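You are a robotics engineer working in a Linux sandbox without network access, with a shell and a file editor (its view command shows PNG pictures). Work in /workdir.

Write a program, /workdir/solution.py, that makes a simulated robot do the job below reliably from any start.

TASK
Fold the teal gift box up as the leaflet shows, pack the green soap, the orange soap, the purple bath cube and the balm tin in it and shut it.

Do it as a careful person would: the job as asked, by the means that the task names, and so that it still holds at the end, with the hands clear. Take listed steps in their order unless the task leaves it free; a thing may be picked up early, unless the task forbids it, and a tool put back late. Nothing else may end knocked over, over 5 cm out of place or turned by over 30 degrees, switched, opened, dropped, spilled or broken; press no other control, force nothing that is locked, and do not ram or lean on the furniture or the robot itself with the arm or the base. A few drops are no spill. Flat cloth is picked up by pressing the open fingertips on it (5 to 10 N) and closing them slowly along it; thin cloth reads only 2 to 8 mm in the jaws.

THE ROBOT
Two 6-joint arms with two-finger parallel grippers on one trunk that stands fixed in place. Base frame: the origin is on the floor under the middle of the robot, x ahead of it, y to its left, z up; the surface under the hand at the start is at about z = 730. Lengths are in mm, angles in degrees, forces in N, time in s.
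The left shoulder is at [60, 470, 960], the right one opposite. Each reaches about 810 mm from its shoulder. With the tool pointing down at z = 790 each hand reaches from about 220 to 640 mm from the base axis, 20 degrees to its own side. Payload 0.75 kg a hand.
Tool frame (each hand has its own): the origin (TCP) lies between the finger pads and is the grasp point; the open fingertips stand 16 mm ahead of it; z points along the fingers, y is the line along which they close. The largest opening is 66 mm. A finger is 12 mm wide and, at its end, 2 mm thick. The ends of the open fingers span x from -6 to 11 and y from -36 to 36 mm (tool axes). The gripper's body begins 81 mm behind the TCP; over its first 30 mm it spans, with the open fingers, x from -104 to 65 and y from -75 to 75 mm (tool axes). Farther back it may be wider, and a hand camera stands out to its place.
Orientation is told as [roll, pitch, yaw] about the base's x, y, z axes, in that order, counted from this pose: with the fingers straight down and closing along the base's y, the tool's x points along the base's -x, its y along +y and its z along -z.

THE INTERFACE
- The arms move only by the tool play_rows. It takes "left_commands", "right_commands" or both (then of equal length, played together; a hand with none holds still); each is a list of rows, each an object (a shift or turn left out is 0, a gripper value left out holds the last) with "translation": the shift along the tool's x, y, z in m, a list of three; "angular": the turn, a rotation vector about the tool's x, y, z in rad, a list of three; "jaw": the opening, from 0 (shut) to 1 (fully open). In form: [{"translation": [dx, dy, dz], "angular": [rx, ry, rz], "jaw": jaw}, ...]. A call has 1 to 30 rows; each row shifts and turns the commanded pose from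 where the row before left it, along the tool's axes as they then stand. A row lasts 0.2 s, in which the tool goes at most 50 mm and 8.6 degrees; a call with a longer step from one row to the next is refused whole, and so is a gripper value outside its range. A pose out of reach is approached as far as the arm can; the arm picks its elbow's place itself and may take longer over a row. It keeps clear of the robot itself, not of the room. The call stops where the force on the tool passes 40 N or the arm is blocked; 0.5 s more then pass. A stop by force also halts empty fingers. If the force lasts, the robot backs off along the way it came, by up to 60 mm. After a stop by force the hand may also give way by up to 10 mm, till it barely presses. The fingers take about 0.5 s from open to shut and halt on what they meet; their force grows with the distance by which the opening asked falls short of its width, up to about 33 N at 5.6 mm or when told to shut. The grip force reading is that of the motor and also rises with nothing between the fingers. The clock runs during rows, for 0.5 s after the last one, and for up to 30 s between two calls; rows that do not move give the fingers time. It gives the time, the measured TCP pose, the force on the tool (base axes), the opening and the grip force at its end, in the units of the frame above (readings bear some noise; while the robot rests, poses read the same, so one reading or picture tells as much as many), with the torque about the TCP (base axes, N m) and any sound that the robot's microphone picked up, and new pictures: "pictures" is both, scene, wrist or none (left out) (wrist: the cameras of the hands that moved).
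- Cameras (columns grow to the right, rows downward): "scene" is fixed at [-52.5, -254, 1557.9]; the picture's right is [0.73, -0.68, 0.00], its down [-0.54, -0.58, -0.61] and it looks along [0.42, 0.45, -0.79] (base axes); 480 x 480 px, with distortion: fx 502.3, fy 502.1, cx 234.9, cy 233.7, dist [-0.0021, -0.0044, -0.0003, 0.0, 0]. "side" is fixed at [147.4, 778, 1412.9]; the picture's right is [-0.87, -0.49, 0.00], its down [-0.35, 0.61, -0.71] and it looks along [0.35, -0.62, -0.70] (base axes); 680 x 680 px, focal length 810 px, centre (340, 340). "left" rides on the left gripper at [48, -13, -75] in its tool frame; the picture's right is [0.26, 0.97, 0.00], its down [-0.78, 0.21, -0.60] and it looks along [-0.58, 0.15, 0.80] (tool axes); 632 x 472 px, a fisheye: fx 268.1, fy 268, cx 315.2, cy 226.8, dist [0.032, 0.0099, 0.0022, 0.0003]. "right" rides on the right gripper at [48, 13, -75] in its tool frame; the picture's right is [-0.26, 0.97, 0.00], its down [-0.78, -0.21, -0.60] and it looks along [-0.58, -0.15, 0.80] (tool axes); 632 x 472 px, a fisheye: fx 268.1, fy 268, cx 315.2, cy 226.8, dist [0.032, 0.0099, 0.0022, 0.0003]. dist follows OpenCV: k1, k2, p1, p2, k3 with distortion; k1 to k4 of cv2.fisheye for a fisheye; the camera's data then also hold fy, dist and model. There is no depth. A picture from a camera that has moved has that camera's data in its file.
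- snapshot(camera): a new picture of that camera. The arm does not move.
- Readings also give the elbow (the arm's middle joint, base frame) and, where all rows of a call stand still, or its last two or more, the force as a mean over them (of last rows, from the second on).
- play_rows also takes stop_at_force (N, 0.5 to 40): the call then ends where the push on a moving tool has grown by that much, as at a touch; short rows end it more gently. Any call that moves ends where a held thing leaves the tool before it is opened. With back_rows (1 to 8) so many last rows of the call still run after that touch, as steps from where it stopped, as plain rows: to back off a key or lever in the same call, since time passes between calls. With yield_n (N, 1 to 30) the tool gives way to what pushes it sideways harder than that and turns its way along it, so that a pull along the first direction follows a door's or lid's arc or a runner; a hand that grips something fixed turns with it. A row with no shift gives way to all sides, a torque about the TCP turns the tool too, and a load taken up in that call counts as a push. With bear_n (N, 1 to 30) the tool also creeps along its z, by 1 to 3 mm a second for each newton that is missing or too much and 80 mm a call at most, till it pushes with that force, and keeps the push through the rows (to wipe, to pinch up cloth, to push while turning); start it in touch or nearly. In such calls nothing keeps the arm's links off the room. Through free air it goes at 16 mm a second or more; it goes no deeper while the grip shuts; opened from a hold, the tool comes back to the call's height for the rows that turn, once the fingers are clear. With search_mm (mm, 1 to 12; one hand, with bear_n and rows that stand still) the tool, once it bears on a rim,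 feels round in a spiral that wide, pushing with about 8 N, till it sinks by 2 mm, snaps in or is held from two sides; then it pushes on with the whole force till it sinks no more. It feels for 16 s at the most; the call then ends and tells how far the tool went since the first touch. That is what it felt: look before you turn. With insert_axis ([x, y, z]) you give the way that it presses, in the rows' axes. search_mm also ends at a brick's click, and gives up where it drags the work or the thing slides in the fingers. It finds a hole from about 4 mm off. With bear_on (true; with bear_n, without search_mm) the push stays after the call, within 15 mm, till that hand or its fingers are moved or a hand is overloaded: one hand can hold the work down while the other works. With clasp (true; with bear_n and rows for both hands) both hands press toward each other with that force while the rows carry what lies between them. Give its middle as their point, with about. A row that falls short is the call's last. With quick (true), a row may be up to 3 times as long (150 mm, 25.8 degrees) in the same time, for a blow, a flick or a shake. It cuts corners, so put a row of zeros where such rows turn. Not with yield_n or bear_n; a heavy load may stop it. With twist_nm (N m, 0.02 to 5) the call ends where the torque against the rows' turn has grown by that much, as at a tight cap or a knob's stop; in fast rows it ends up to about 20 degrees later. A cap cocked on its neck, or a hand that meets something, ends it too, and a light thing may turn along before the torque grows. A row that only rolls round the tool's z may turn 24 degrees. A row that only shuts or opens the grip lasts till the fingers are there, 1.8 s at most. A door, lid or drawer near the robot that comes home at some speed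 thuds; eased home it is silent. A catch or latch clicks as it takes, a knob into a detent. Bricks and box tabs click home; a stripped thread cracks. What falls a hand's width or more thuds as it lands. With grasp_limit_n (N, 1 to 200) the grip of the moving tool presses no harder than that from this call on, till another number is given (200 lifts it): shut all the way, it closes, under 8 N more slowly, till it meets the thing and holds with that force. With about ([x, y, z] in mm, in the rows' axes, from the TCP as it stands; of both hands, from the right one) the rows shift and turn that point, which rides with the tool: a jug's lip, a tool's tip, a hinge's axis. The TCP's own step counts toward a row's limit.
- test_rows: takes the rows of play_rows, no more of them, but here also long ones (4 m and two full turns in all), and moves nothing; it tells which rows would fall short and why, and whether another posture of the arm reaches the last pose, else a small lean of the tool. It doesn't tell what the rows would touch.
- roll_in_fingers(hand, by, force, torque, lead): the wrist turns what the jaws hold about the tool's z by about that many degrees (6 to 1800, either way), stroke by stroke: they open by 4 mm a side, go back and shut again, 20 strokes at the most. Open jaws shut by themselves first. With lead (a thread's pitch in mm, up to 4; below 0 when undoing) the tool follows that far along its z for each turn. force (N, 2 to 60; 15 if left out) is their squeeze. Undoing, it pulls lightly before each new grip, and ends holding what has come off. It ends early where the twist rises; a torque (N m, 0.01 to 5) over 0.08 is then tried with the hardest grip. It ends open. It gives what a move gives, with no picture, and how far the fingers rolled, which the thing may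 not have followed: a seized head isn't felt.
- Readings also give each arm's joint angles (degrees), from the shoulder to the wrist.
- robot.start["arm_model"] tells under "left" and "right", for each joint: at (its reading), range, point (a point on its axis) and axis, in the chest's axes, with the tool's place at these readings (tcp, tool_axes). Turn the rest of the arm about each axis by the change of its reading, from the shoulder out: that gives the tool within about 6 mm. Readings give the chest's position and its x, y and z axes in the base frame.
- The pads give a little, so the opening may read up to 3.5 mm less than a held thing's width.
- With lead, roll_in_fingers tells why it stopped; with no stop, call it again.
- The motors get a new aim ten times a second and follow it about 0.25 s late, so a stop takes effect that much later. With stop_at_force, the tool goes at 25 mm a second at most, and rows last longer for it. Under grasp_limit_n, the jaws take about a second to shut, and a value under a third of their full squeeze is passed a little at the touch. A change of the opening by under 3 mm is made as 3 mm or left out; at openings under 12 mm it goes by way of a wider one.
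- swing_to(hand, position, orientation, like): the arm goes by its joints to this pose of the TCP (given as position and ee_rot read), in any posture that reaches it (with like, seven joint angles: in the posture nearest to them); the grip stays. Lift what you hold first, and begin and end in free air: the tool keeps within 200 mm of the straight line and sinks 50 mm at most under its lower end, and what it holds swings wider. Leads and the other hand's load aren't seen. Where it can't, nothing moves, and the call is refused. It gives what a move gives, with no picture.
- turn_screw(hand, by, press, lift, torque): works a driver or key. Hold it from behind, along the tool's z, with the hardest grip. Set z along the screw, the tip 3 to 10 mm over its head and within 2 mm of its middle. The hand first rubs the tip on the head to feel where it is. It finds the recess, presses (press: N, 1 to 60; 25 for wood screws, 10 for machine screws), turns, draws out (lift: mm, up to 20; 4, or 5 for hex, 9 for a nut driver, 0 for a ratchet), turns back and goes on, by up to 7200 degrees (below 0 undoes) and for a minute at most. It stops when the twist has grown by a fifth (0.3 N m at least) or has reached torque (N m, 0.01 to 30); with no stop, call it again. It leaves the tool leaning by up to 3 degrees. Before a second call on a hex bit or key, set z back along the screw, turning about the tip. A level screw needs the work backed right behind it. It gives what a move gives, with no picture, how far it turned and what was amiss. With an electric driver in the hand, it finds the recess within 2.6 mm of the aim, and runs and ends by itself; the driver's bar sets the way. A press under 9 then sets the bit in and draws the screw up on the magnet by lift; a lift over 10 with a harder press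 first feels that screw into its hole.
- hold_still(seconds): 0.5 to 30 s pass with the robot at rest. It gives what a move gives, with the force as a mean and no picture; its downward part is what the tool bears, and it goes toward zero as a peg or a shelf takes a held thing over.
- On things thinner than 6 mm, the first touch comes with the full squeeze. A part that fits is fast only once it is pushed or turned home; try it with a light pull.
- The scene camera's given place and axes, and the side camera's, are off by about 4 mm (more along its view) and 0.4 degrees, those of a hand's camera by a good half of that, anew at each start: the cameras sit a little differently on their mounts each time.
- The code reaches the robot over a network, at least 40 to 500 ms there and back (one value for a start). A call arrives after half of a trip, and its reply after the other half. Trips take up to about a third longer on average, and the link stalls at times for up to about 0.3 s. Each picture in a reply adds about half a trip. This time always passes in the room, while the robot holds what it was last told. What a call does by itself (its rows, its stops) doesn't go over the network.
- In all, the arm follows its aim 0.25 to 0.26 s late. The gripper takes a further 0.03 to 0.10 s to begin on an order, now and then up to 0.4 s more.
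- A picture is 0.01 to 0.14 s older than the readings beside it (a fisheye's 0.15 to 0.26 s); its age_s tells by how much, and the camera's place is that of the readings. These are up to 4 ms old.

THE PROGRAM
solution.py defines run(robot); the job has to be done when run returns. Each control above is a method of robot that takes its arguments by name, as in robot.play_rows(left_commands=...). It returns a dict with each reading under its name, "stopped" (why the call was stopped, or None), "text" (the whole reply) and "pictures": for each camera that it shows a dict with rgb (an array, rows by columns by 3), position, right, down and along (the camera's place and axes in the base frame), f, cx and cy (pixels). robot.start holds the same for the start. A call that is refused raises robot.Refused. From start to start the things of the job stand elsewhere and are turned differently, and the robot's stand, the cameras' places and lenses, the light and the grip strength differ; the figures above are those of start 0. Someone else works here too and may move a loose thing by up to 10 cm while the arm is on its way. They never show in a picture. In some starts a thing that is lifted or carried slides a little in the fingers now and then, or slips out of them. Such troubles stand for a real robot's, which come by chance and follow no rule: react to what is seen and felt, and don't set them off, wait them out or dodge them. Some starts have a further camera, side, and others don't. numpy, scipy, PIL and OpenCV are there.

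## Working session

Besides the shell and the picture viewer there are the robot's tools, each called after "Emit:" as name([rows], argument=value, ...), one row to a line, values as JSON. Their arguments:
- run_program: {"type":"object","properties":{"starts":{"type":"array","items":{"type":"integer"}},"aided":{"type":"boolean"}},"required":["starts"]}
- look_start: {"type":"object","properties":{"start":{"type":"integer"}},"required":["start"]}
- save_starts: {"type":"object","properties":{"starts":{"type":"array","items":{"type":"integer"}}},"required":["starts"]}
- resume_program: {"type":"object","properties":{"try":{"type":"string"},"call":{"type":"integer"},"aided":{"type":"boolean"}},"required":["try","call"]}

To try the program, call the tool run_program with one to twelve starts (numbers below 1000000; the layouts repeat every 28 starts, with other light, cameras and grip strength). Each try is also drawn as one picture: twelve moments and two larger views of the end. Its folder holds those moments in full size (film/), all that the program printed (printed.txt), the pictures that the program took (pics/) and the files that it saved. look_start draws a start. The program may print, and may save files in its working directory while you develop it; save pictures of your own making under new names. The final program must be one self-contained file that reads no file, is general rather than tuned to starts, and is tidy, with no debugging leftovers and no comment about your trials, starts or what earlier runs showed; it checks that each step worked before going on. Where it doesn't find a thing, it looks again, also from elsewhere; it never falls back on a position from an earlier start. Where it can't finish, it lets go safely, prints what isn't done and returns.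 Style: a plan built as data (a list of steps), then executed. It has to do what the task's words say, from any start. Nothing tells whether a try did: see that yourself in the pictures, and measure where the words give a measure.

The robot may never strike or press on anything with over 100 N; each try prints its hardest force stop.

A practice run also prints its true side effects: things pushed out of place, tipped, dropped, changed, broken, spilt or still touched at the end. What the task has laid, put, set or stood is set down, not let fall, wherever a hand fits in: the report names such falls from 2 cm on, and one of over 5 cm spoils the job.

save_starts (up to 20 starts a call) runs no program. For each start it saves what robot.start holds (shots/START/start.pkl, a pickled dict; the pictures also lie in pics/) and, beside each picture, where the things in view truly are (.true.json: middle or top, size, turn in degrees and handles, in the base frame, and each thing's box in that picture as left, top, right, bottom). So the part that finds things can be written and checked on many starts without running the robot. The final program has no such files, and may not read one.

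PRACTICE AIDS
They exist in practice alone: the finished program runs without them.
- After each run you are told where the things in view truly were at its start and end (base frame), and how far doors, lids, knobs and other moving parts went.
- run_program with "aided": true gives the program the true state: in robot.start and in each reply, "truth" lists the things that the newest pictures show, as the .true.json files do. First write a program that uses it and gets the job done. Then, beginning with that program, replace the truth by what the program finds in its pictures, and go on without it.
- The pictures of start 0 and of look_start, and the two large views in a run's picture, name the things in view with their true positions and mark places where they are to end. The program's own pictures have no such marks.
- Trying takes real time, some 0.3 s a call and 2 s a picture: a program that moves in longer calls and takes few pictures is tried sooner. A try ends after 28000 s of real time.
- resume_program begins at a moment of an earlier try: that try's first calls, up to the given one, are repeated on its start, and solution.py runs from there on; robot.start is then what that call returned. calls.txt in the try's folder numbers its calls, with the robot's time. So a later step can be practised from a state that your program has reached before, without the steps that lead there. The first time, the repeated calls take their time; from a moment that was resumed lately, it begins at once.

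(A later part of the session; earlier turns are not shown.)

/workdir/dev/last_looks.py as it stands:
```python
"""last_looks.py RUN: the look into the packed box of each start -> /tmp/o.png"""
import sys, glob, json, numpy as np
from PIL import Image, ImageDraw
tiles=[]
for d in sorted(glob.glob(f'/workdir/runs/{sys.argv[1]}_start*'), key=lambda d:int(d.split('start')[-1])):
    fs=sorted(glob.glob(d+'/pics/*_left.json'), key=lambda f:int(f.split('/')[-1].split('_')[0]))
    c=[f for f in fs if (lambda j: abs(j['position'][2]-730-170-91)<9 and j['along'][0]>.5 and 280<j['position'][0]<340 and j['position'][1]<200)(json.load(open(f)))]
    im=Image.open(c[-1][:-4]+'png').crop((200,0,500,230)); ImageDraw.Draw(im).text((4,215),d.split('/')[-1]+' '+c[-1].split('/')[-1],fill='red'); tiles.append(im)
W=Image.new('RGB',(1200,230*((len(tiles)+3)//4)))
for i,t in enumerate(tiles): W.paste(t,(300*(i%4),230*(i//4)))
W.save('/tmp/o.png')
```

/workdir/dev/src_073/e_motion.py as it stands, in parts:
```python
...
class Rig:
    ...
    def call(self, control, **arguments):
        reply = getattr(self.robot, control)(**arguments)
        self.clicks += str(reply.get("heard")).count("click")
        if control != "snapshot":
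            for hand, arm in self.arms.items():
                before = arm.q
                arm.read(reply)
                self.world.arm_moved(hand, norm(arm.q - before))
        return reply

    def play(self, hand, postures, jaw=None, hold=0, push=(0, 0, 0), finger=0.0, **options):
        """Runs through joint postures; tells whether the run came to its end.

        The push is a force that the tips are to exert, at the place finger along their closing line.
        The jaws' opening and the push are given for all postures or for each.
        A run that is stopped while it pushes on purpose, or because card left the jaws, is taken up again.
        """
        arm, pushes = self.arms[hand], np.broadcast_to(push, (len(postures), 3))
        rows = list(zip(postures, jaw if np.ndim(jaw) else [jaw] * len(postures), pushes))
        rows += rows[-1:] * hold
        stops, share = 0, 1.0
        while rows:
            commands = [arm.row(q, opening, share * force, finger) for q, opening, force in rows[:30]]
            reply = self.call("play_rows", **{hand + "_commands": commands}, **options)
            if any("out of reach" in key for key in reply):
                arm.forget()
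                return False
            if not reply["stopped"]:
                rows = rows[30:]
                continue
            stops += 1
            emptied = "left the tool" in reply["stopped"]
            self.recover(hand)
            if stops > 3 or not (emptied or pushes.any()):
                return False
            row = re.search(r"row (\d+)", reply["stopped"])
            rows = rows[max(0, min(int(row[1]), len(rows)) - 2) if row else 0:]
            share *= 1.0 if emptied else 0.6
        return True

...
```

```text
truly, parts that move: teal gift box front wall turns from 90 (shut) to 0 (open) degrees: -0 at the start, -2.3 to 90.5 on the way, 89.5 at the end; teal gift box wall top turns from 90 (shut) to 0 (open) degrees: 0 at the start, -2.4 to 91.7 on the way, 90.3 at the end; teal gift box back wall turns from 90 (shut) to 0 (open) degrees: -0 at the start, -2.5 to 90.5 on the way, 87.8 at the end; teal gift box right side turns from 90 (shut) to 0 (open) degrees: -0 at the start, -0 to 145.9 on the way, 89.7 at the end; teal gift box inner wall turns from 90 (shut) to 0 (open) degrees: 0 at the start, 0 to 135.9 on the way, 88.9 at the end; teal gift box left side turns from 90 (shut) to 0 (open) degrees: -0 at the start, -0 to 145.4 on the way, 89.6 at the end; teal gift box right front ear turns from 90 (shut) to 0 (open) degrees: -0 at the start, -10.4 to 147.6 on the way, 89.6 at the end; teal gift box left front ear turns from 90 (shut) to 0 (open) degrees: -0 at the start, -9.4 to 151.4 on the way, 89.6 at the end
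The box is folded, packed and shut.

start 87: the program ran to its end; ended at 1929 s after 778 calls; force stops 0; side effects: none; picture: runs/073_start87/film.png
truly, at the start (base frame, mm): teal gift box middle [521.0, 242.0, 731.0], turned -36.0 degrees; green soap middle [391.0, -132.0, 747.0], turned 86.0 degrees; teal gift box inside top [522.0, 243.0, 732.0], turned -36.0 degrees; orange soap middle [486.0, -58.0, 747.0], turned 79.0 degrees; purple bath cube middle [403.0, -47.0, 747.0], turned 88.0 degrees; balm tin middle [475.0, -143.0, 747.0], turned 82.0 degrees; bamboo soap board middle [439.0, -95.0, 734.0], turned 82.0 degrees; teal gift box left front ear middle [375.0, 242.0, 731.0], turned to -0.0 degrees (shut 90.0, open 0.0); teal gift box inner wall middle [435.0, 125.0, 731.0], turned to 0.0 degrees (shut 90.0, open 0.0); teal gift box wall top middle [453.0, 148.0, 731.0], turned to 0.0 degrees (shut 90.0, open 0.0); teal gift box front wall middle [470.0, 172.0, 731.0], turned to -0.0 degrees (shut 90.0, open 0.0); teal gift box left side middle [426.0, 312.0, 731.0], turned to -0.0 degrees (shut 90.0, open 0.0); teal gift box right front ear middle [565.0, 103.0, 731.0], turned to -0.0 degrees (shut 90.0, open 0.0); teal gift box left back ear middle [477.0, 381.0, 731.0], turned to 0.0 degrees (shut 90.0, open 0.0); teal gift box back wall middle [572.0, 312.0, 731.0], turned to -0.0 degrees (shut 90.0, open 0.0); teal gift box right side middle [616.0, 172.0, 731.0], turned to -0.0 degrees (shut 90.0, open 0.0)
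truly, at the end (base frame, mm): teal gift box middle [339.0, 183.0, 731.0], turned 0.0 degrees; green soap middle [308.0, 169.0, 741.0], turned -92.0 degrees; teal gift box inside top [339.0, 185.0, 732.0], turned 0.0 degrees; orange soap middle [371.0, 166.0, 741.0], turned 90.0 degrees; purple bath cube middle [304.0, 219.0, 741.0], turned -90.0 degrees; balm tin middle [368.0, 220.0, 741.0], turned 141.0 degrees; teal gift box wall top middle [340.0, 126.0, 785.0], turned to 90.5 degrees (shut 90.0, open 0.0); teal gift box left lid wing middle [252.0, 186.0, 763.0], turned to 91.3 degrees (shut 90.0, open 0.0); teal gift box lid middle [339.0, 189.0, 784.0], turned to 93.6 degrees (shut 90.0, open 0.0); teal gift box left side middle [249.0, 183.0, 758.0], turned to 91.4 degrees (shut 90.0, open 0.0); teal gift box lid flap middle [340.0, 132.0, 759.0], turned to 86.3 degrees (shut 90.0, open 0.0); teal gift box inner wall middle [340.0, 129.0, 758.0], turned to 88.7 degrees (shut 90.0, open 0.0); teal gift box front wall middle [340.0, 123.0, 758.0], turned to 89.5 degrees (shut 90.0, open 0.0); teal gift box left back ear middle [278.0, 240.0, 757.0], turned to 89.6 degrees (shut 90.0, open 0.0); teal gift box back wall middle [339.0, 244.0, 758.0], turned to 87.8 degrees (shut 90.0, open 0.0); teal gift box right lid wing middle [427.0, 187.0, 764.0], turned to 89.4 degrees (shut 90.0, open 0.0)
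truly, parts that move: teal gift box left front ear turns from 90 (shut) to 0 (open) degrees: -0 at the start, -7.2 to 148.5 on the way, 89.6 at the end; teal gift box inner wall turns from 90 (shut) to 0 (open) degrees: 0 at the start, 0 to 137.1 on the way, 88.7 at the end; teal gift box wall top turns from 90 (shut) to 0 (open) degrees: 0 at the start, -2.3 to 92 on the way, 90.5 at the end; teal gift box front wall turns from 90 (shut) to 0 (open) degrees: -0 at the start, -6.4 to 91.4 on the way, 89.5 at the end; teal gift box left side turns from 90 (shut) to 0 (open) degrees: -0 at the start, -0 to 144.3 on the way, 91.4 at the end; teal gift box right front ear turns from 90 (shut) to 0 (open) degrees: -0 at the start, -10.5 to 146.6 on the way, 89.6 at the end; teal gift box left back ear turns from 90 (shut) to 0 (open) degrees: 0 at the start, -7.4 to 151.9 on the way, 89.6 at the end; teal gift box back wall turns from 90 (shut) to 0 (open) degrees: -0 at the start, -3.2 to 90.5 on the way, 87.8 at the end
roll the front wall over and lock it: the right hand is held off its place
pack the green soap: the green soap isn't in the jaws
The box is folded, packed and shut.

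start 88: the program ran to its end; ended at 1820 s after 836 calls; force stops 0; side effects: none; picture: runs/073_start88/film.png
truly, at the start (base frame, mm): teal gift box middle [492.0, 203.0, 731.0], turned -32.0 degrees; green soap middle [445.0, -151.0, 747.0], turned 15.0 degrees; teal gift box inside top [493.0, 204.0, 732.0], turned -32.0 degrees; orange soap middle [545.0, -216.0, 747.0], turned 8.0 degrees; purple bath cube middle [529.0, -134.0, 747.0], turned 17.0 degrees; balm tin middle [461.0, -233.0, 747.0], turned 11.0 degrees; teal gift box inner wall middle [416.0, 80.0, 731.0], turned to 0.0 degrees (shut 90.0, open 0.0); teal gift box wall top middle [432.0, 104.0, 731.0], turned to 0.0 degrees (shut 90.0, open 0.0); teal gift box left front ear middle [347.0, 191.0, 731.0], turned to -0.0 degrees (shut 90.0, open 0.0); teal gift box front wall middle [447.0, 129.0, 731.0], turned to -0.0 degrees (shut 90.0, open 0.0); bamboo soap board middle [495.0, -184.0, 734.0], turned 11.0 degrees; teal gift box left side middle [392.0, 265.0, 731.0], turned to -0.0 degrees (shut 90.0, open 0.0); teal gift box right front ear middle [547.0, 68.0, 731.0], turned to -0.0 degrees (shut 90.0, open 0.0); teal gift box right side middle [593.0, 141.0, 731.0], turned to -0.0 degrees (shut 90.0, open 0.0); teal gift box left back ear middle [437.0, 338.0, 731.0], turned to 0.0 degrees (shut 90.0, open 0.0); teal gift box back wall middle [538.0, 277.0, 731.0], turned to -0.0 degrees (shut 90.0, open 0.0)
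truly, at the end (base frame, mm): teal gift box middle [335.0, 184.0, 731.0], turned 1.0 degrees; green soap middle [303.0, 169.0, 741.0], turned 89.0 degrees; teal gift box inside top [335.0, 185.0, 732.0], turned 1.0 degrees; orange soap middle [363.0, 164.0, 741.0], turned 91.0 degrees; purple bath cube middle [304.0, 221.0, 741.0], turned 0.0 degrees; balm tin middle [361.0, 220.0, 741.0], turned 72.0 degrees; teal gift box wall top middle [335.0, 126.0, 785.0], turned to 94.4 degrees (shut 90.0, open 0.0); teal gift box left lid wing middle [247.0, 185.0, 764.0], turned to 90.4 degrees (shut 90.0, open 0.0); teal gift box left front ear middle [274.0, 125.0, 758.0], turned to 89.6 degrees (shut 90.0, open 0.0); teal gift box lid middle [335.0, 189.0, 784.0], turned to 93.4 degrees (shut 90.0, open 0.0); teal gift box left side middle [244.0, 182.0, 758.0], turned to 89.8 degrees (shut 90.0, open 0.0); teal gift box lid flap middle [335.0, 132.0, 760.0], turned to 86.4 degrees (shut 90.0, open 0.0); teal gift box inner wall middle [335.0, 129.0, 758.0], turned to 84.8 degrees (shut 90.0, open 0.0); teal gift box front wall middle [335.0, 124.0, 758.0], turned to 89.5 degrees (shut 90.0, open 0.0); teal gift box left back ear middle [272.0, 240.0, 758.0], turned to 89.5 degrees (shut 90.0, open 0.0); teal gift box back wall middle [334.0, 244.0, 758.0], turned to 87.8 degrees (shut 90.0, open 0.0)
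truly, parts that move: teal gift box inner wall turns from 90 (shut) to 0 (open) degrees: 0 at the start, 0 to 138.1 on the way, 84.8 at the end; teal gift box wall top turns from 90 (shut) to 0 (open) degrees: 0 at the start, -4.2 to 97.9 on the way, 94.4 at the end; teal gift box left front ear turns from 90 (shut) to 0 (open) degrees: -0 at the start, -6.6 to 151.6 on the way, 89.6 at the end; teal gift box front wall turns from 90 (shut) to 0 (open) degrees: -0 at the start, -1.4 to 90.5 on the way, 89.5 at the end; teal gift box left side turns from 90 (shut) to 0 (open) degrees: -0 at the start, -0 to 143.9 on the way, 89.8 at the end; teal gift box right front ear turns from 90 (shut) to 0 (open) degrees: -0 at the start, -11.1 to 150 on the way, 89.6 at the end; teal gift box right side turns from 90 (shut) to 0 (open) degrees: -0 at the start, -0 to 146.2 on the way, 90 at the end; teal gift box left back ear turns from 90 (shut) to 0 (open) degrees: 0 at the start, -6.7 to 150.9 on the way, 89.5 at the end
stand up the right side: the jaws didn't shut on the card
roll the front wall over and lock it: the right hand is held off its place
pack the green soap: the green soap isn't where it was
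The box is folded, packed and shut.

start 89: the program ran to its end; ended at 1549 s after 669 calls; force stops 0; side effects: none; picture: runs/073_start89/film.png
truly, at the start (base frame, mm): teal gift box middle [371.0, 217.0, 731.0], turned 169.0 degrees; green soap middle [381.0, -214.0, 747.0], turned 107.0 degrees; teal gift box inside top [371.0, 216.0, 732.0], turned 169.0 degrees; orange soap middle [443.0, -111.0, 747.0], turned 100.0 degrees; purple bath cube middle [361.0, -130.0, 747.0], turned 109.0 degrees; balm tin middle [462.0, -195.0, 747.0], turned 103.0 degrees; teal gift box back wall middle [355.0, 132.0, 731.0], turned to -0.0 degrees (shut 90.0, open 0.0); teal gift box left back ear middle [470.0, 110.0, 731.0], turned to 0.0 degrees (shut 90.0, open 0.0); teal gift box lid middle [339.0, 51.0, 731.0], turned to -0.0 degrees (shut 90.0, open 0.0); teal gift box left side middle [487.0, 194.0, 731.0], turned to -0.0 degrees (shut 90.0, open 0.0); teal gift box left lid wing middle [444.0, 27.0, 731.0], turned to 0.0 degrees (shut 90.0, open 0.0); teal gift box right back ear middle [239.0, 155.0, 731.0], turned to 0.0 degrees (shut 90.0, open 0.0); teal gift box front wall middle [388.0, 302.0, 731.0], turned to -0.0 degrees (shut 90.0, open 0.0); teal gift box right side middle [255.0, 240.0, 731.0], turned to -0.0 degrees (shut 90.0, open 0.0); bamboo soap board middle [412.0, -163.0, 734.0], turned 103.0 degrees; teal gift box right lid wing middle [233.0, 68.0, 731.0], turned to 0.0 degrees (shut 90.0, open 0.0)
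truly, at the end (base frame, mm): teal gift box middle [340.0, 185.0, 731.0], turned 0.0 degrees; green soap middle [311.0, 165.0, 741.0], turned -91.0 degrees; teal gift box inside top [340.0, 186.0, 732.0], turned 0.0 degrees; orange soap middle [372.0, 170.0, 741.0], turned -88.0 degrees; purple bath cube middle [310.0, 220.0, 741.0], turned 1.0 degrees; balm tin middle [373.0, 222.0, 741.0], turned -17.0 degrees; teal gift box wall top middle [340.0, 128.0, 785.0], turned to 94.8 degrees (shut 90.0, open 0.0); teal gift box left lid wing middle [253.0, 188.0, 763.0], turned to 91.9 degrees (shut 90.0, open 0.0); teal gift box lid middle [340.0, 191.0, 783.0], turned to 94.0 degrees (shut 90.0, open 0.0); teal gift box left front ear middle [278.0, 128.0, 758.0], turned to 89.6 degrees (shut 90.0, open 0.0); teal gift box left side middle [249.0, 185.0, 758.0], turned to 89.8 degrees (shut 90.0, open 0.0); teal gift box lid flap middle [340.0, 134.0, 758.0], turned to 85.9 degrees (shut 90.0, open 0.0); teal gift box inner wall middle [340.0, 131.0, 758.0], turned to 84.4 degrees (shut 90.0, open 0.0); teal gift box front wall middle [340.0, 125.0, 758.0], turned to 89.5 degrees (shut 90.0, open 0.0); teal gift box left back ear middle [277.0, 242.0, 758.0], turned to 89.5 degrees (shut 90.0, open 0.0); teal gift box back wall middle [340.0, 246.0, 758.0], turned to 87.9 degrees (shut 90.0, open 0.0)
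truly, parts that move: teal gift box back wall turns from 90 (shut) to 0 (open) degrees: -0 at the start, -2.2 to 90.4 on the way, 87.9 at the end; teal gift box left back ear turns from 90 (shut) to 0 (open) degrees: 0 at the start, -10 to 152.6 on the way, 89.5 at the end; teal gift box lid turns from 90 (shut) to 0 (open) degrees: -0 at the start, -7.7 to 94 on the way, 94 at the end; teal gift box left side turns from 90 (shut) to 0 (open) degrees: -0 at the start, -0 to 145.6 on the way, 89.8 at the end; teal gift box left lid wing turns from 90 (shut) to 0 (open) degrees: 0 at the start, 0 to 157.3 on the way, 91.9 at the end; teal gift box right back ear turns from 90 (shut) to 0 (open) degrees: 0 at the start, -9.2 to 149.2 on the way, 89.5 at the end; teal gift box front wall turns from 90 (shut) to 0 (open) degrees: -0 at the start, -3.3 to 90.5 on the way, 89.5 at the end; teal gift box right side turns from 90 (shut) to 0 (open) degrees: -0 at the start, -0 to 145.3 on the way, 90 at the end
stand up the lid flap: the jaws didn't shut on the card
The box is folded, packed and shut.

start 90: the program ran to its end; ended at 1491 s after 737 calls; force stops 1, the hardest at 40 N; side effects: none; picture: runs/073_start90/film.png
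truly, at the start (base frame, mm): teal gift box middle [325.0, 149.0, 731.0], turned -97.0 degrees; green soap middle [378.0, -237.0, 747.0], turned -139.0 degrees; teal gift box inside top [327.0, 149.0, 732.0], turned -97.0 degrees; orange soap middle [259.0, -222.0, 747.0], turned -146.0 degrees; purple bath cube middle [309.0, -289.0, 747.0], turned -137.0 degrees; balm tin middle [327.0, -170.0, 747.0], turned -143.0 degrees; teal gift box right side middle [310.0, 32.0, 731.0], turned to -0.0 degrees (shut 90.0, open 0.0); teal gift box back wall middle [411.0, 138.0, 731.0], turned to -0.0 degrees (shut 90.0, open 0.0); teal gift box right back ear middle [395.0, 21.0, 731.0], turned to 0.0 degrees (shut 90.0, open 0.0); teal gift box front wall middle [239.0, 160.0, 731.0], turned to -0.0 degrees (shut 90.0, open 0.0); teal gift box right front ear middle [224.0, 43.0, 731.0], turned to -0.0 degrees (shut 90.0, open 0.0); bamboo soap board middle [318.0, -229.0, 734.0], turned -143.0 degrees; teal gift box wall top middle [210.0, 164.0, 731.0], turned to -0.0 degrees (shut 90.0, open 0.0); teal gift box lid middle [494.0, 127.0, 731.0], turned to -0.0 degrees (shut 90.0, open 0.0); teal gift box left side middle [341.0, 266.0, 731.0], turned to -0.0 degrees (shut 90.0, open 0.0); teal gift box right lid wing middle [483.0, 20.0, 731.0], turned to 0.0 degrees (shut 90.0, open 0.0)
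truly, at the end (base frame, mm): teal gift box middle [341.0, 184.0, 731.0], turned 0.0 degrees; green soap middle [313.0, 168.0, 741.0], turned -88.0 degrees; teal gift box inside top [341.0, 185.0, 732.0], turned 0.0 degrees; orange soap middle [372.0, 165.0, 741.0], turned 89.0 degrees; purple bath cube middle [312.0, 219.0, 741.0], turned 91.0 degrees; balm tin middle [370.0, 220.0, 741.0], turned 36.0 degrees; teal gift box wall top middle [341.0, 126.0, 785.0], turned to 90.2 degrees (shut 90.0, open 0.0); teal gift box left lid wing middle [255.0, 187.0, 763.0], turned to 92.4 degrees (shut 90.0, open 0.0); teal gift box left front ear middle [279.0, 126.0, 758.0], turned to 89.6 degrees (shut 90.0, open 0.0); teal gift box lid middle [341.0, 189.0, 783.0], turned to 93.7 degrees (shut 90.0, open 0.0); teal gift box left side middle [250.0, 184.0, 758.0], turned to 89.7 degrees (shut 90.0, open 0.0); teal gift box lid flap middle [341.0, 132.0, 759.0], turned to 86.2 degrees (shut 90.0, open 0.0); teal gift box inner wall middle [341.0, 129.0, 758.0], turned to 89.0 degrees (shut 90.0, open 0.0); teal gift box front wall middle [341.0, 124.0, 758.0], turned to 89.5 degrees (shut 90.0, open 0.0); teal gift box left back ear middle [279.0, 241.0, 758.0], turned to 89.5 degrees (shut 90.0, open 0.0); teal gift box back wall middle [341.0, 244.0, 758.0], turned to 87.8 degrees (shut 90.0, open 0.0)
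truly, parts that move: teal gift box right side turns from 90 (shut) to 0 (open) degrees: -0 at the start, -0 to 145.5 on the way, 89.6 at the end; teal gift box back wall turns from 90 (shut) to 0 (open) degrees: -0 at the start, -2.8 to 90.4 on the way, 87.8 at the end; teal gift box right back ear turns from 90 (shut) to 0 (open) degrees: 0 at the start, -9.7 to 146.6 on the way, 89.5 at the end; teal gift box front wall turns from 90 (shut) to 0 (open) degrees: -0 at the start, -1.1 to 90.5 on the way, 89.5 at the end; teal gift box right front ear turns from 90 (shut) to 0 (open) degrees: -0 at the start, -9.5 to 148.5 on the way, 89.6 at the end; teal gift box wall top turns from 90 (shut) to 0 (open) degrees: -0 at the start, -1.6 to 91.5 on the way, 90.2 at the end; teal gift box lid turns from 90 (shut) to 0 (open) degrees: -0 at the start, -9.7 to 93.7 on the way, 93.7 at the end; teal gift box left side turns from 90 (shut) to 0 (open) degrees: -0 at the start, -0 to 145.1 on the way, 89.7 at the end
stand up the lid flap: the jaws didn't shut on the card
The box is folded, packed and shut.

start 94: the program ran to its end; ended at 526 s after 176 calls; force stops 0; side effects: none; picture: runs/073_start94/film.png
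truly, at the start (base frame, mm): teal gift box middle [433.0, 150.0, 731.0], turned 178.0 degrees; green soap middle [415.0, -200.0, 747.0], turned -35.0 degrees; teal gift box inside top [432.0, 149.0, 732.0], turned 178.0 degrees; orange soap middle [430.0, -320.0, 747.0], turned -42.0 degrees; purple bath cube middle [482.0, -254.0, 747.0], turned -33.0 degrees; balm tin middle [363.0, -266.0, 747.0], turned -39.0 degrees; bamboo soap board middle [422.0, -260.0, 734.0], turned -39.0 degrees; teal gift box right back ear middle [312.0, 68.0, 731.0], turned to 0.0 degrees (shut 90.0, open 0.0); teal gift box lid flap middle [424.0, -98.0, 731.0], turned to -0.0 degrees (shut 90.0, open 0.0); teal gift box right side middle [315.0, 154.0, 731.0], turned to -0.0 degrees (shut 90.0, open 0.0); teal gift box right lid wing middle [319.0, -19.0, 731.0], turned to 0.0 degrees (shut 90.0, open 0.0); teal gift box back wall middle [430.0, 63.0, 731.0], turned to -0.0 degrees (shut 90.0, open 0.0); teal gift box right front ear middle [318.0, 241.0, 731.0], turned to -0.0 degrees (shut 90.0, open 0.0); teal gift box lid middle [427.0, -19.0, 731.0], turned to -0.0 degrees (shut 90.0, open 0.0); teal gift box front wall middle [435.0, 237.0, 731.0], turned to -0.0 degrees (shut 90.0, open 0.0); teal gift box wall top middle [436.0, 266.0, 731.0], turned to 0.0 degrees (shut 90.0, open 0.0)
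truly, at the end (base frame, mm): teal gift box middle [418.0, 226.0, 749.0], turned -48.0 degrees; green soap middle [415.0, -200.0, 747.0], turned -35.0 degrees; teal gift box inside top [419.0, 227.0, 750.0], turned -48.0 degrees; orange soap middle [430.0, -320.0, 747.0], turned -42.0 degrees; purple bath cube middle [482.0, -254.0, 747.0], turned -33.0 degrees; balm tin middle [363.0, -266.0, 747.0], turned -39.0 degrees; bamboo soap board middle [422.0, -260.0, 734.0], turned -39.0 degrees; teal gift box right side middle [497.0, 139.0, 742.0], turned to 12.3 degrees (shut 90.0, open 0.0); teal gift box right back ear middle [560.0, 197.0, 737.0], turned to 0.3 degrees (shut 90.0, open 0.0); teal gift box right front ear middle [433.0, 81.0, 747.0], turned to -0.8 degrees (shut 90.0, open 0.0); teal gift box back wall middle [482.0, 284.0, 744.0], turned to 2.3 degrees (shut 90.0, open 0.0); teal gift box front wall middle [354.0, 167.0, 755.0], turned to 0.3 degrees (shut 90.0, open 0.0); teal gift box wall top middle [333.0, 147.0, 757.0], turned to -0.3 degrees (shut 90.0, open 0.0); teal gift box right lid wing middle [617.0, 263.0, 733.0], turned to 1.4 degrees (shut 90.0, open 0.0); teal gift box lid middle [543.0, 340.0, 744.0], turned to 1.8 degrees (shut 90.0, open 0.0); teal gift box inner wall middle [311.0, 128.0, 759.0], turned to -0.0 degrees (shut 90.0, open 0.0)
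truly, parts that move: teal gift box right back ear turns from 90 (shut) to 0 (open) degrees: 0 at the start, 0 to 0.3 on the way, 0.3 at the end; teal gift box lid flap turns from 90 (shut) to 0 (open) degrees: -0 at the start, -0 to 1 on the way, 1 at the end; teal gift box right side turns from 90 (shut) to 0 (open) degrees: -0 at the start, -0 to 12.3 on the way, 12.3 at the end; teal gift box right lid wing turns from 90 (shut) to 0 (open) degrees: 0 at the start, 0 to 2.4 on the way, 1.4 at the end; teal gift box back wall turns from 90 (shut) to 0 (open) degrees: -0 at the start, -1.4 to 2.3 on the way, 2.3 at the end; teal gift box right front ear turns from 90 (shut) to 0 (open) degrees: -0 at the start, -0.8 to 0.5 on the way, -0.8 at the end; teal gift box lid turns from 90 (shut) to 0 (open) degrees: -0 at the start, -0.6 to 1.8 on the way, 1.8 at the end; teal gift box front wall turns from 90 (shut) to 0 (open) degrees: -0 at the start, -6.5 to 0.3 on the way, 0.3 at the end
lift a side: the box isn't found
lift a side: the box isn't found
lift a side: the box isn't found
lift a side: the box isn't found
lift a side: the box isn't found
lift a side: the box isn't found
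lift a side: the box isn't found
lift a side: the box isn't found
lift a side: the box isn't found
lift a side: the box isn't found
lift a side: the box isn't found
lift a side: the box isn't found
lift a side: the box isn't found
lift a side: the box isn't found
lift a side: the box isn't found
lift a side: the box isn't found
lift a side: the box isn't found
Not done: lift a side; stand up the right side; stand up the left side; turn in three ears; turn in the last ear; roll the front wall over and lock it; stand up the right lid wing; stand up the left lid wing; stand up the lid flap; raise the back wall; pack the balm tin; pack the purple bath cube; pack the orange soap; pack the green soap; look the packing over; see that the balm tin lies well; see that the purple bath cube lies well; see that the orange soap lies well; see that the green soap lies well; shut the lid

start 108: the program ran to its end; ended at 1380 s after 699 calls; force stops 0; side effects: none; picture: runs/073_start108/film.png
truly, at the start (base frame, mm): teal gift box middle [494.0, 263.0, 731.0], turned -8.0 degrees; green soap middle [410.0, -122.0, 747.0], turned 88.0 degrees; teal gift box inside top [494.0, 264.0, 732.0], turned -8.0 degrees; orange soap middle [502.0, -45.0, 747.0], turned 81.0 degrees; purple bath cube middle [419.0, -36.0, 747.0], turned 90.0 degrees; balm tin middle [493.0, -130.0, 747.0], turned 84.0 degrees; teal gift box left side middle [377.0, 279.0, 731.0], turned to -0.0 degrees (shut 90.0, open 0.0); teal gift box front wall middle [483.0, 177.0, 731.0], turned to -0.0 degrees (shut 90.0, open 0.0); teal gift box left front ear middle [366.0, 193.0, 731.0], turned to -0.0 degrees (shut 90.0, open 0.0); teal gift box wall top middle [479.0,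 148.0, 731.0], turned to 0.0 degrees (shut 90.0, open 0.0); teal gift box back wall middle [506.0, 349.0, 731.0], turned to -0.0 degrees (shut 90.0, open 0.0); teal gift box left back ear middle [389.0, 364.0, 731.0], turned to 0.0 degrees (shut 90.0, open 0.0); teal gift box inner wall middle [475.0, 119.0, 731.0], turned to 0.0 degrees (shut 90.0, open 0.0); teal gift box right side middle [611.0, 247.0, 731.0], turned to -0.0 degrees (shut 90.0, open 0.0); teal gift box right front ear middle [599.0, 161.0, 731.0], turned to -0.0 degrees (shut 90.0, open 0.0); bamboo soap board middle [456.0, -83.0, 734.0], turned 84.0 degrees
truly, at the end (base frame, mm): teal gift box middle [341.0, 173.0, 731.0], turned 0.0 degrees; green soap middle [309.0, 164.0, 750.0], turned -87.0 degrees; teal gift box inside top [341.0, 174.0, 732.0], turned 0.0 degrees; orange soap middle [373.0, 159.0, 741.0], turned 90.0 degrees; purple bath cube middle [315.0, 209.0, 741.0], turned -86.0 degrees; balm tin middle [370.0, 206.0, 741.0], turned 172.0 degrees; teal gift box left lid wing middle [254.0, 176.0, 764.0], turned to 91.7 degrees (shut 90.0, open 0.0); teal gift box wall top middle [341.0, 116.0, 785.0], turned to 90.2 degrees (shut 90.0, open 0.0); teal gift box lid middle [341.0, 179.0, 784.0], turned to 93.0 degrees (shut 90.0, open 0.0); teal gift box left front ear middle [279.0, 116.0, 758.0], turned to 89.6 degrees (shut 90.0, open 0.0); teal gift box left side middle [250.0, 173.0, 758.0], turned to 89.6 degrees (shut 90.0, open 0.0); teal gift box lid flap middle [341.0, 122.0, 760.0], turned to 86.9 degrees (shut 90.0, open 0.0); teal gift box inner wall middle [341.0, 119.0, 758.0], turned to 89.0 degrees (shut 90.0, open 0.0); teal gift box front wall middle [341.0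, 113.0, 758.0], turned to 89.5 degrees (shut 90.0, open 0.0); teal gift box left back ear middle [278.0, 231.0, 758.0], turned to 89.5 degrees (shut 90.0, open 0.0); teal gift box back wall middle [341.0, 234.0, 758.0], turned to 87.8 degrees (shut 90.0, open 0.0)
truly, parts that move: teal gift box left side turns from 90 (shut) to 0 (open) degrees: -0 at the start, -0 to 145.9 on the way, 89.6 at the end; teal gift box front wall turns from 90 (shut) to 0 (open) degrees: -0 at the start, -1 to 90.6 on the way, 89.5 at the end; teal gift box left front ear turns from 90 (shut) to 0 (open) degrees: -0 at the start, -10.3 to 150.3 on the way, 89.6 at the end; teal gift box wall top turns from 90 (shut) to 0 (open) degrees: 0 at the start, -1.7 to 91.4 on the way, 90.2 at the end; teal gift box back wall turns from 90 (shut) to 0 (open) degrees: -0 at the start, -1.7 to 90.5 on the way, 87.8 at the end; teal gift box left back ear turns from 90 (shut) to 0 (open) degrees: 0 at the start, -10.6 to 149.8 on the way, 89.5 at the end; teal gift box inner wall turns from 90 (shut) to 0 (open) degrees: 0 at the start, 0 to 135.3 on the way, 89 at the end; teal gift box right side turns from 90 (shut) to 0 (open) degrees: -0 at the start, -0 to 146.7 on the way, 89.6 at the end
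The box is folded, packed and shut.

start 109: the program ran to its end; ended at 1855 s after 854 calls; force stops 0; side effects: none; picture: runs/073_start109/film.png
truly, at the start (base frame, mm): teal gift box middle [442.0, 369.0, 731.0], turned -10.0 degrees; green soap middle [360.0, -48.0, 747.0], turned 67.0 degrees; teal gift box inside top [442.0, 370.0, 732.0], turned -10.0 degrees; orange soap middle [473.0, -10.0, 747.0], turned 60.0 degrees; purple bath cube middle [399.0, 28.0, 747.0], turned 69.0 degrees; balm tin middle [434.0, -86.0, 747.0], turned 63.0 degrees; bamboo soap board middle [417.0, -29.0, 734.0], turned 63.0 degrees; teal gift box front wall middle [427.0, 284.0, 731.0], turned to -0.0 degrees (shut 90.0, open 0.0); teal gift box wall top middle [422.0, 255.0, 731.0], turned to -0.0 degrees (shut 90.0, open 0.0); teal gift box right side middle [558.0, 349.0, 731.0], turned to -0.0 degrees (shut 90.0, open 0.0); teal gift box right front ear middle [543.0, 263.0, 731.0], turned to -0.0 degrees (shut 90.0, open 0.0); teal gift box inner wall middle [417.0, 226.0, 731.0], turned to 0.0 degrees (shut 90.0, open 0.0); teal gift box back wall middle [457.0, 454.0, 731.0], turned to -0.0 degrees (shut 90.0, open 0.0); teal gift box right back ear middle [573.0, 433.0, 731.0], turned to 0.0 degrees (shut 90.0, open 0.0); teal gift box left side middle [325.0, 390.0, 731.0], turned to -0.0 degrees (shut 90.0, open 0.0); teal gift box left front ear middle [311.0, 304.0, 731.0], turned to -0.0 degrees (shut 90.0, open 0.0)
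truly, at the end (base frame, mm): teal gift box middle [336.0, 190.0, 731.0], turned -1.0 degrees; green soap middle [302.0, 169.0, 741.0], turned -90.0 degrees; teal gift box inside top [336.0, 191.0, 732.0], turned -1.0 degrees; orange soap middle [367.0, 174.0, 741.0], turned 177.0 degrees; purple bath cube middle [304.0, 227.0, 741.0], turned -3.0 degrees; balm tin middle [366.0, 224.0, 741.0], turned -58.0 degrees; teal gift box wall top middle [336.0, 133.0, 785.0], turned to 89.5 degrees (shut 90.0, open 0.0); teal gift box left lid wing middle [250.0, 194.0, 763.0], turned to 91.9 degrees (shut 90.0, open 0.0); teal gift box left front ear middle [274.0, 134.0, 758.0], turned to 89.6 degrees (shut 90.0, open 0.0); teal gift box lid middle [337.0, 196.0, 783.0], turned to 93.7 degrees (shut 90.0, open 0.0); teal gift box left side middle [245.0, 191.0, 758.0], turned to 89.8 degrees (shut 90.0, open 0.0); teal gift box lid flap middle [336.0, 139.0, 759.0], turned to 86.1 degrees (shut 90.0, open 0.0); teal gift box inner wall middle [336.0, 136.0, 758.0], turned to 89.8 degrees (shut 90.0, open 0.0); teal gift box front wall middle [336.0, 130.0, 758.0], turned to 89.5 degrees (shut 90.0, open 0.0); teal gift box left back ear middle [275.0, 249.0, 758.0], turned to 89.5 degrees (shut 90.0, open 0.0); teal gift box back wall middle [337.0, 251.0, 758.0], turned to 87.8 degrees (shut 90.0, open 0.0)
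truly, parts that move: teal gift box front wall turns from 90 (shut) to 0 (open) degrees: -0 at the start, -0.9 to 90.6 on the way, 89.5 at the end; teal gift box wall top turns from 90 (shut) to 0 (open) degrees: -0 at the start, -4.7 to 90.8 on the way, 89.5 at the end; teal gift box right side turns from 90 (shut) to 0 (open) degrees: -0 at the start, -0 to 147.7 on the way, 89.9 at the end; teal gift box right front ear turns from 90 (shut) to 0 (open) degrees: -0 at the start, -14.1 to 149.7 on the way, 89.6 at the end; teal gift box inner wall turns from 90 (shut) to 0 (open) degrees: 0 at the start, 0 to 138.1 on the way, 89.8 at the end; teal gift box back wall turns from 90 (shut) to 0 (open) degrees: -0 at the start, -2.3 to 87.8 on the way, 87.8 at the end; teal gift box right back ear turns from 90 (shut) to 0 (open) degrees: 0 at the start, -14.4 to 149.8 on the way, 89.5 at the end; teal gift box left side turns from 90 (shut) to 0 (open) degrees: -0 at the start, -0 to 145.4 on the way, 89.8 at the end
roll the front wall over and lock it: the right hand is held off its place
The box is folded, packed and shut.

start 127: the program ran to its end; ended at 1664 s after 691 calls; force stops 0; side effects: none; picture: runs/073_start127/film.png
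truly, at the start (base frame, mm): teal gift box middle [446.0, 249.0, 731.0], turned 1.0 degrees; green soap middle [330.0, -125.0, 747.0], turned 44.0 degrees; teal gift box inside top [446.0, 250.0, 732.0], turned 1.0 degrees; orange soap middle [450.0, -134.0, 747.0], turned 37.0 degrees; purple bath cube middle [395.0, -70.0, 747.0], turned 46.0 degrees; balm tin middle [384.0, -190.0, 747.0], turned 40.0 degrees; teal gift box left front ear middle [329.0, 161.0, 731.0], turned to -0.0 degrees (shut 90.0, open 0.0); teal gift box left side middle [328.0, 248.0, 731.0], turned to -0.0 degrees (shut 90.0, open 0.0); teal gift box front wall middle [447.0, 162.0, 731.0], turned to -0.0 degrees (shut 90.0, open 0.0); teal gift box wall top middle [447.0, 133.0, 731.0], turned to 0.0 degrees (shut 90.0, open 0.0); teal gift box inner wall middle [448.0, 104.0, 731.0], turned to 0.0 degrees (shut 90.0, open 0.0); bamboo soap board middle [390.0, -130.0, 734.0], turned 40.0 degrees; teal gift box left back ear middle [327.0, 334.0, 731.0], turned to 0.0 degrees (shut 90.0, open 0.0); teal gift box back wall middle [445.0, 336.0, 731.0], turned to -0.0 degrees (shut 90.0, open 0.0); teal gift box right front ear middle [565.0, 164.0, 731.0], turned to -0.0 degrees (shut 90.0, open 0.0); teal gift box right side middle [564.0, 250.0, 731.0], turned to -0.0 degrees (shut 90.0, open 0.0)
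truly, at the end (base frame, mm): teal gift box middle [342.0, 184.0, 731.0], turned 2.0 degrees; teal gift box inside top [342.0, 185.0, 732.0], turned 2.0 degrees; orange soap middle [378.0, 168.0, 741.0], turned 90.0 degrees; purple bath cube middle [313.0, 218.0, 741.0], turned -179.0 degrees; balm tin middle [372.0, 219.0, 741.0], turned -109.0 degrees; teal gift box wall top middle [344.0, 127.0, 785.0], turned to 94.9 degrees (shut 90.0, open 0.0); teal gift box left lid wing middle [255.0, 185.0, 764.0], turned to 90.9 degrees (shut 90.0, open 0.0); teal gift box left front ear middle [282.0, 125.0, 758.0], turned to 89.6 degrees (shut 90.0, open 0.0); teal gift box lid middle [342.0, 190.0, 784.0], turned to 93.4 degrees (shut 90.0, open 0.0); teal gift box left side middle [251.0, 182.0, 758.0], turned to 89.7 degrees (shut 90.0, open 0.0); teal gift box lid flap middle [344.0, 133.0, 760.0], turned to 86.4 degrees (shut 90.0, open 0.0); teal gift box inner wall middle [344.0, 130.0, 758.0], turned to 84.4 degrees (shut 90.0, open 0.0); teal gift box front wall middle [344.0, 124.0, 758.0], turned to 89.5 degrees (shut 90.0, open 0.0); teal gift box left back ear middle [278.0, 240.0, 758.0], turned to 89.5 degrees (shut 90.0, open 0.0); teal gift box back wall middle [341.0, 245.0, 758.0], turned to 87.8 degrees (shut 90.0, open 0.0); teal gift box right lid wing middle [429.0, 189.0, 764.0], turned to 91.2 degrees (shut 90.0, open 0.0)
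truly, parts that move: teal gift box left front ear turns from 90 (shut) to 0 (open) degrees: -0 at the start, -8.4 to 150.7 on the way, 89.6 at the end; teal gift box left side turns from 90 (shut) to 0 (open) degrees: -0 at the start, -0 to 144.9 on the way, 89.7 at the end; teal gift box front wall turns from 90 (shut) to 0 (open) degrees: -0 at the start, -0.7 to 90.5 on the way, 89.5 at the end; teal gift box wall top turns from 90 (shut) to 0 (open) degrees: 0 at the start, -2.1 to 96.6 on the way, 94.9 at the end; teal gift box inner wall turns from 90 (shut) to 0 (open) degrees: 0 at the start, -0.2 to 136.9 on the way, 84.4 at the end; teal gift box left back ear turns from 90 (shut) to 0 (open) degrees: 0 at the start, -8.7 to 151.1 on the way, 89.5 at the end; teal gift box back wall turns from 90 (shut) to 0 (open) degrees: -0 at the start, -1.5 to 90.5 on the way, 87.8 at the end; teal gift box right front ear turns from 90 (shut) to 0 (open) degrees: -0 at the start, -10.4 to 150.1 on the way, 89.6 at the end
stand up the left lid wing: the jaws didn't shut on the card
The box is folded, packed and shut.

start 131: the program ran to its end; ended at 1229 s after 629 calls; force stops 0; side effects: none; picture: runs/073_start131/film.png
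truly, at the start (base frame, mm): teal gift box middle [380.0, 225.0, 731.0], turned -8.0 degrees; green soap middle [463.0, -88.0, 747.0], turned -146.0 degrees; teal gift box inside top [380.0, 226.0, 732.0], turned -8.0 degrees; orange soap middle [346.0, -58.0, 747.0], turned -153.0 degrees; purple bath cube middle [388.0, -131.0, 747.0], turned -144.0 degrees; balm tin middle [421.0, -15.0, 747.0], turned -150.0 degrees; bamboo soap board middle [404.0, -73.0, 734.0], turned -150.0 degrees; teal gift box inner wall middle [360.0, 81.0, 731.0], turned to 0.0 degrees (shut 90.0, open 0.0); teal gift box wall top middle [364.0, 110.0, 731.0], turned to -0.0 degrees (shut 90.0, open 0.0); teal gift box left front ear middle [251.0, 155.0, 731.0], turned to -0.0 degrees (shut 90.0, open 0.0); teal gift box right front ear middle [485.0, 123.0, 731.0], turned to -0.0 degrees (shut 90.0, open 0.0); teal gift box front wall middle [368.0, 139.0, 731.0], turned to -0.0 degrees (shut 90.0, open 0.0); teal gift box left side middle [263.0, 241.0, 731.0], turned to -0.0 degrees (shut 90.0, open 0.0); teal gift box left back ear middle [275.0, 326.0, 731.0], turned to 0.0 degrees (shut 90.0, open 0.0); teal gift box right side middle [497.0, 209.0, 731.0], turned to -0.0 degrees (shut 90.0, open 0.0); teal gift box back wall middle [392.0, 311.0, 731.0], turned to -0.0 degrees (shut 90.0, open 0.0)
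truly, at the end (base frame, mm): teal gift box middle [339.0, 188.0, 731.0], turned 1.0 degrees; green soap middle [309.0, 168.0, 741.0], turned -90.0 degrees; teal gift box inside top [339.0, 189.0, 732.0], turned 1.0 degrees; purple bath cube middle [311.0, 222.0, 741.0], turned 1.0 degrees; balm tin middle [369.0, 223.0, 741.0], turned 1.0 degrees; teal gift box wall top middle [340.0, 130.0, 785.0], turned to 89.0 degrees (shut 90.0, open 0.0); teal gift box left lid wing middle [251.0, 189.0, 764.0], turned to 89.1 degrees (shut 90.0, open 0.0); teal gift box lid middle [339.0, 193.0, 784.0], turned to 93.0 degrees (shut 90.0, open 0.0); teal gift box left front ear middle [278.0, 130.0, 758.0], turned to 89.6 degrees (shut 90.0, open 0.0); teal gift box left side middle [248.0, 187.0, 758.0], turned to 89.6 degrees (shut 90.0, open 0.0); teal gift box lid flap middle [340.0, 136.0, 760.0], turned to 86.9 degrees (shut 90.0, open 0.0); teal gift box inner wall middle [340.0, 133.0, 758.0], turned to 90.2 degrees (shut 90.0, open 0.0); teal gift box front wall middle [340.0, 128.0, 758.0], turned to 89.5 degrees (shut 90.0, open 0.0); teal gift box left back ear middle [276.0, 244.0, 758.0], turned to 89.5 degrees (shut 90.0, open 0.0); teal gift box back wall middle [339.0, 248.0, 758.0], turned to 87.8 degrees (shut 90.0, open 0.0); teal gift box right lid wing middle [426.0, 191.0, 764.0], turned to 90.8 degrees (shut 90.0, open 0.0)
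truly, parts that move: teal gift box inner wall turns from 90 (shut) to 0 (open) degrees: 0 at the start, 0 to 138.5 on the way, 90.2 at the end; teal gift box wall top turns from 90 (shut) to 0 (open) degrees: -0 at the start, -1.6 to 90.3 on the way, 89 at the end; teal gift box left front ear turns from 90 (shut) to 0 (open) degrees: -0 at the start, -11.5 to 150.4 on the way, 89.6 at the end; teal gift box right front ear turns from 90 (shut) to 0 (open) degrees: -0 at the start, -3.3 to 148.6 on the way, 89.6 at the end; teal gift box front wall turns from 90 (shut) to 0 (open) degrees: -0 at the start, -3.5 to 90.5 on the way, 89.5 at the end; teal gift box left side turns from 90 (shut) to 0 (open) degrees: -0 at the start, -0 to 146.4 on the way, 89.6 at the end; teal gift box left back ear turns from 90 (shut) to 0 (open) degrees: 0 at the start, -11.7 to 150 on the way, 89.5 at the end; teal gift box right side turns from 90 (shut) to 0 (open) degrees: -0 at the start, -0 to 140.6 on the way, 89.6 at the end
The box is folded, packed and shut.
```

View /workdir/runs/073_start94/film.png

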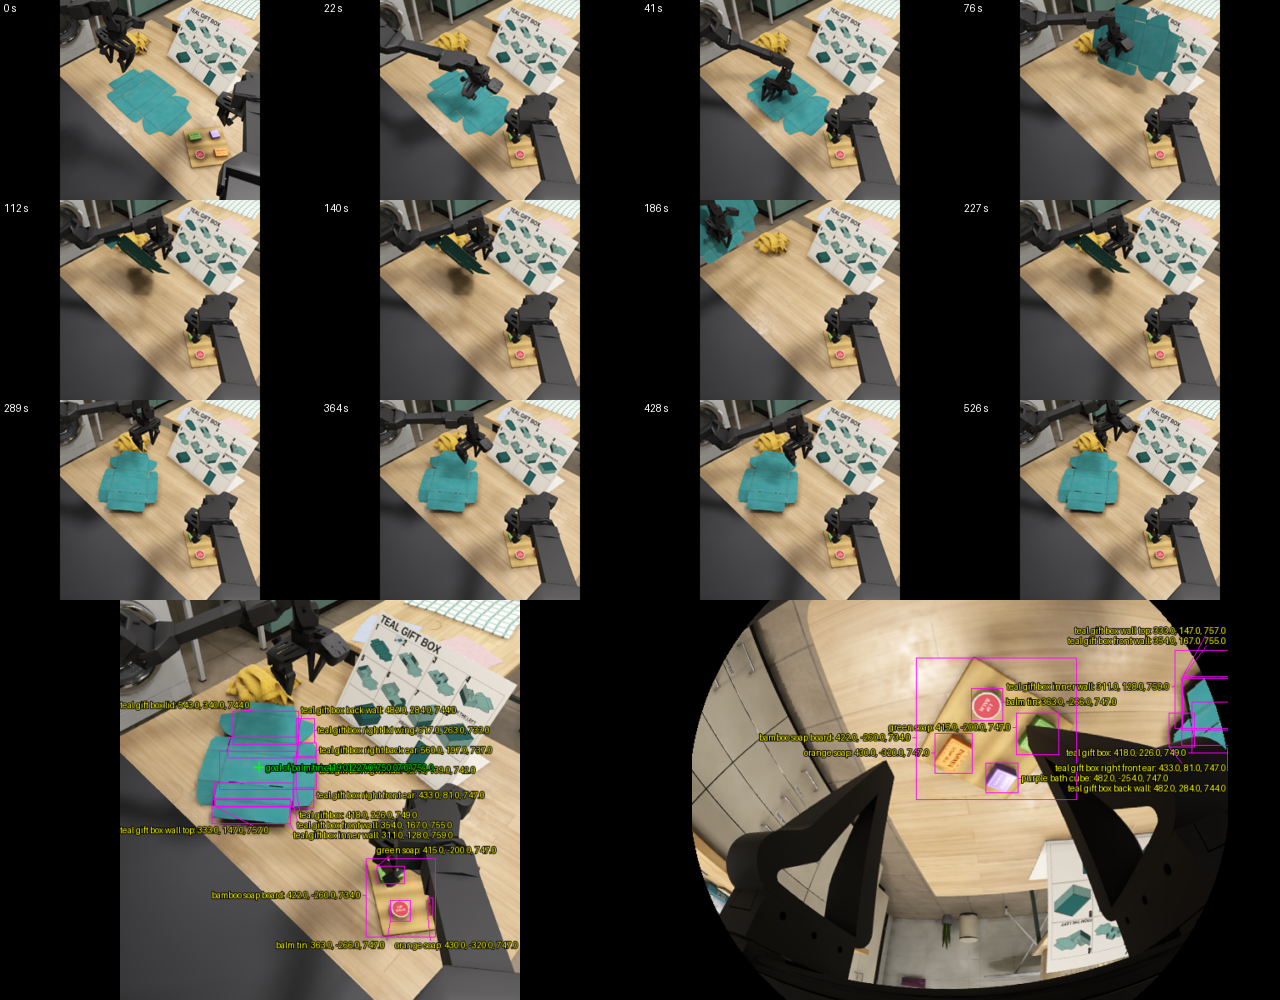

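```bash
cd /workdir; head -48 runs/073_start94/calls.txt | tr '\n' ';' | sed 's/play_rows/p/g; s/snapshot/S/g'; echo; ls runs/073_start94/pics | grep png | sort -n | head -30 | tr '\n' ' '; echo; cut -c1-330 /tmp/corners.txt | grep -v "{}" ; wc -l /tmp/corners.txt; python3 dev/last_looks.py 073
```

```text
1 4.0 s p;2 6.1 s p;3 6.2 s S;4 6.4 s S;5 10.9 s p;6 11.4 s S;7 15.3 s p;8 15.8 s S;9 22.2 s p;10 22.6 s S;11 26.5 s p;12 26.9 s S;13 28.0 s p;14 29.4 s p;15 29.9 s S;16 31.4 s p;17 32.6 s p;18 33.9 s p;19 34.9 s p;20 36.0 s p;21 41.3 s p;22 42.6 s p;23 43.6 s p;24 45.0 s p;25 48.2 s p;26 48.6 s S;27 55.5 s p;28 55.9 s S;29 58.9 s p;30 59.4 s S;31 66.5 s p;32 66.9 s S;33 71.3 s p;34 75.5 s p;35 75.9 s S;36 83.5 s p;37 84.0 s S;38 87.3 s p;39 87.7 s S;40 95.0 s p;41 95.5 s S;42 99.9 s p;43 104.1 s p;44 104.5 s S;45 111.9 s p;46 112.3 s S;47 115.6 s p;48 116.1 s S;
000_left.png 000_right.png 000_scene.png 000_side.png 004_scene.png 005_side.png 007_left.png 010_left.png 013_left.png 015_left.png 019_left.png 033_left.png 036_left.png 038_left.png 041_left.png 045_left.png 048_left.png 050_left.png 053_left.png 057_left.png 060_left.png 062_left.png 065_left.png 069_left.png 072_left.png 074_left.png 077_left.png 081_left.png 083_left.png 086_left.png 
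Traceback (most recent call last):
  File "/workdir/dev/corners.py", line 35, in <module>
    try: stroke(g,*args)
         ~~~~~~^^^^^^^^^
  File "/tmp/built.py", line 1822, in shut_lid
    if rig.covered or world.angle("back wall") > 80 and world.angle("lid") > 72:
       ^^^^^^^^^^^
AttributeError: 'Quick' object has no attribute 'covered'
8 /tmp/corners.txtTraceback (most recent call last):
  File "/workdir/dev/last_looks.py", line 8, in <module>
    im=Image.open(c[-1][:-4]+'png').crop((200,0,500,230)); ImageDraw.Draw(im).text((4,215),d.split('/')[-1]+' '+c[-1].split('/')[-1],fill='red'); tiles.append(im)
                  ~^^^^
IndexError: list index out of range
```

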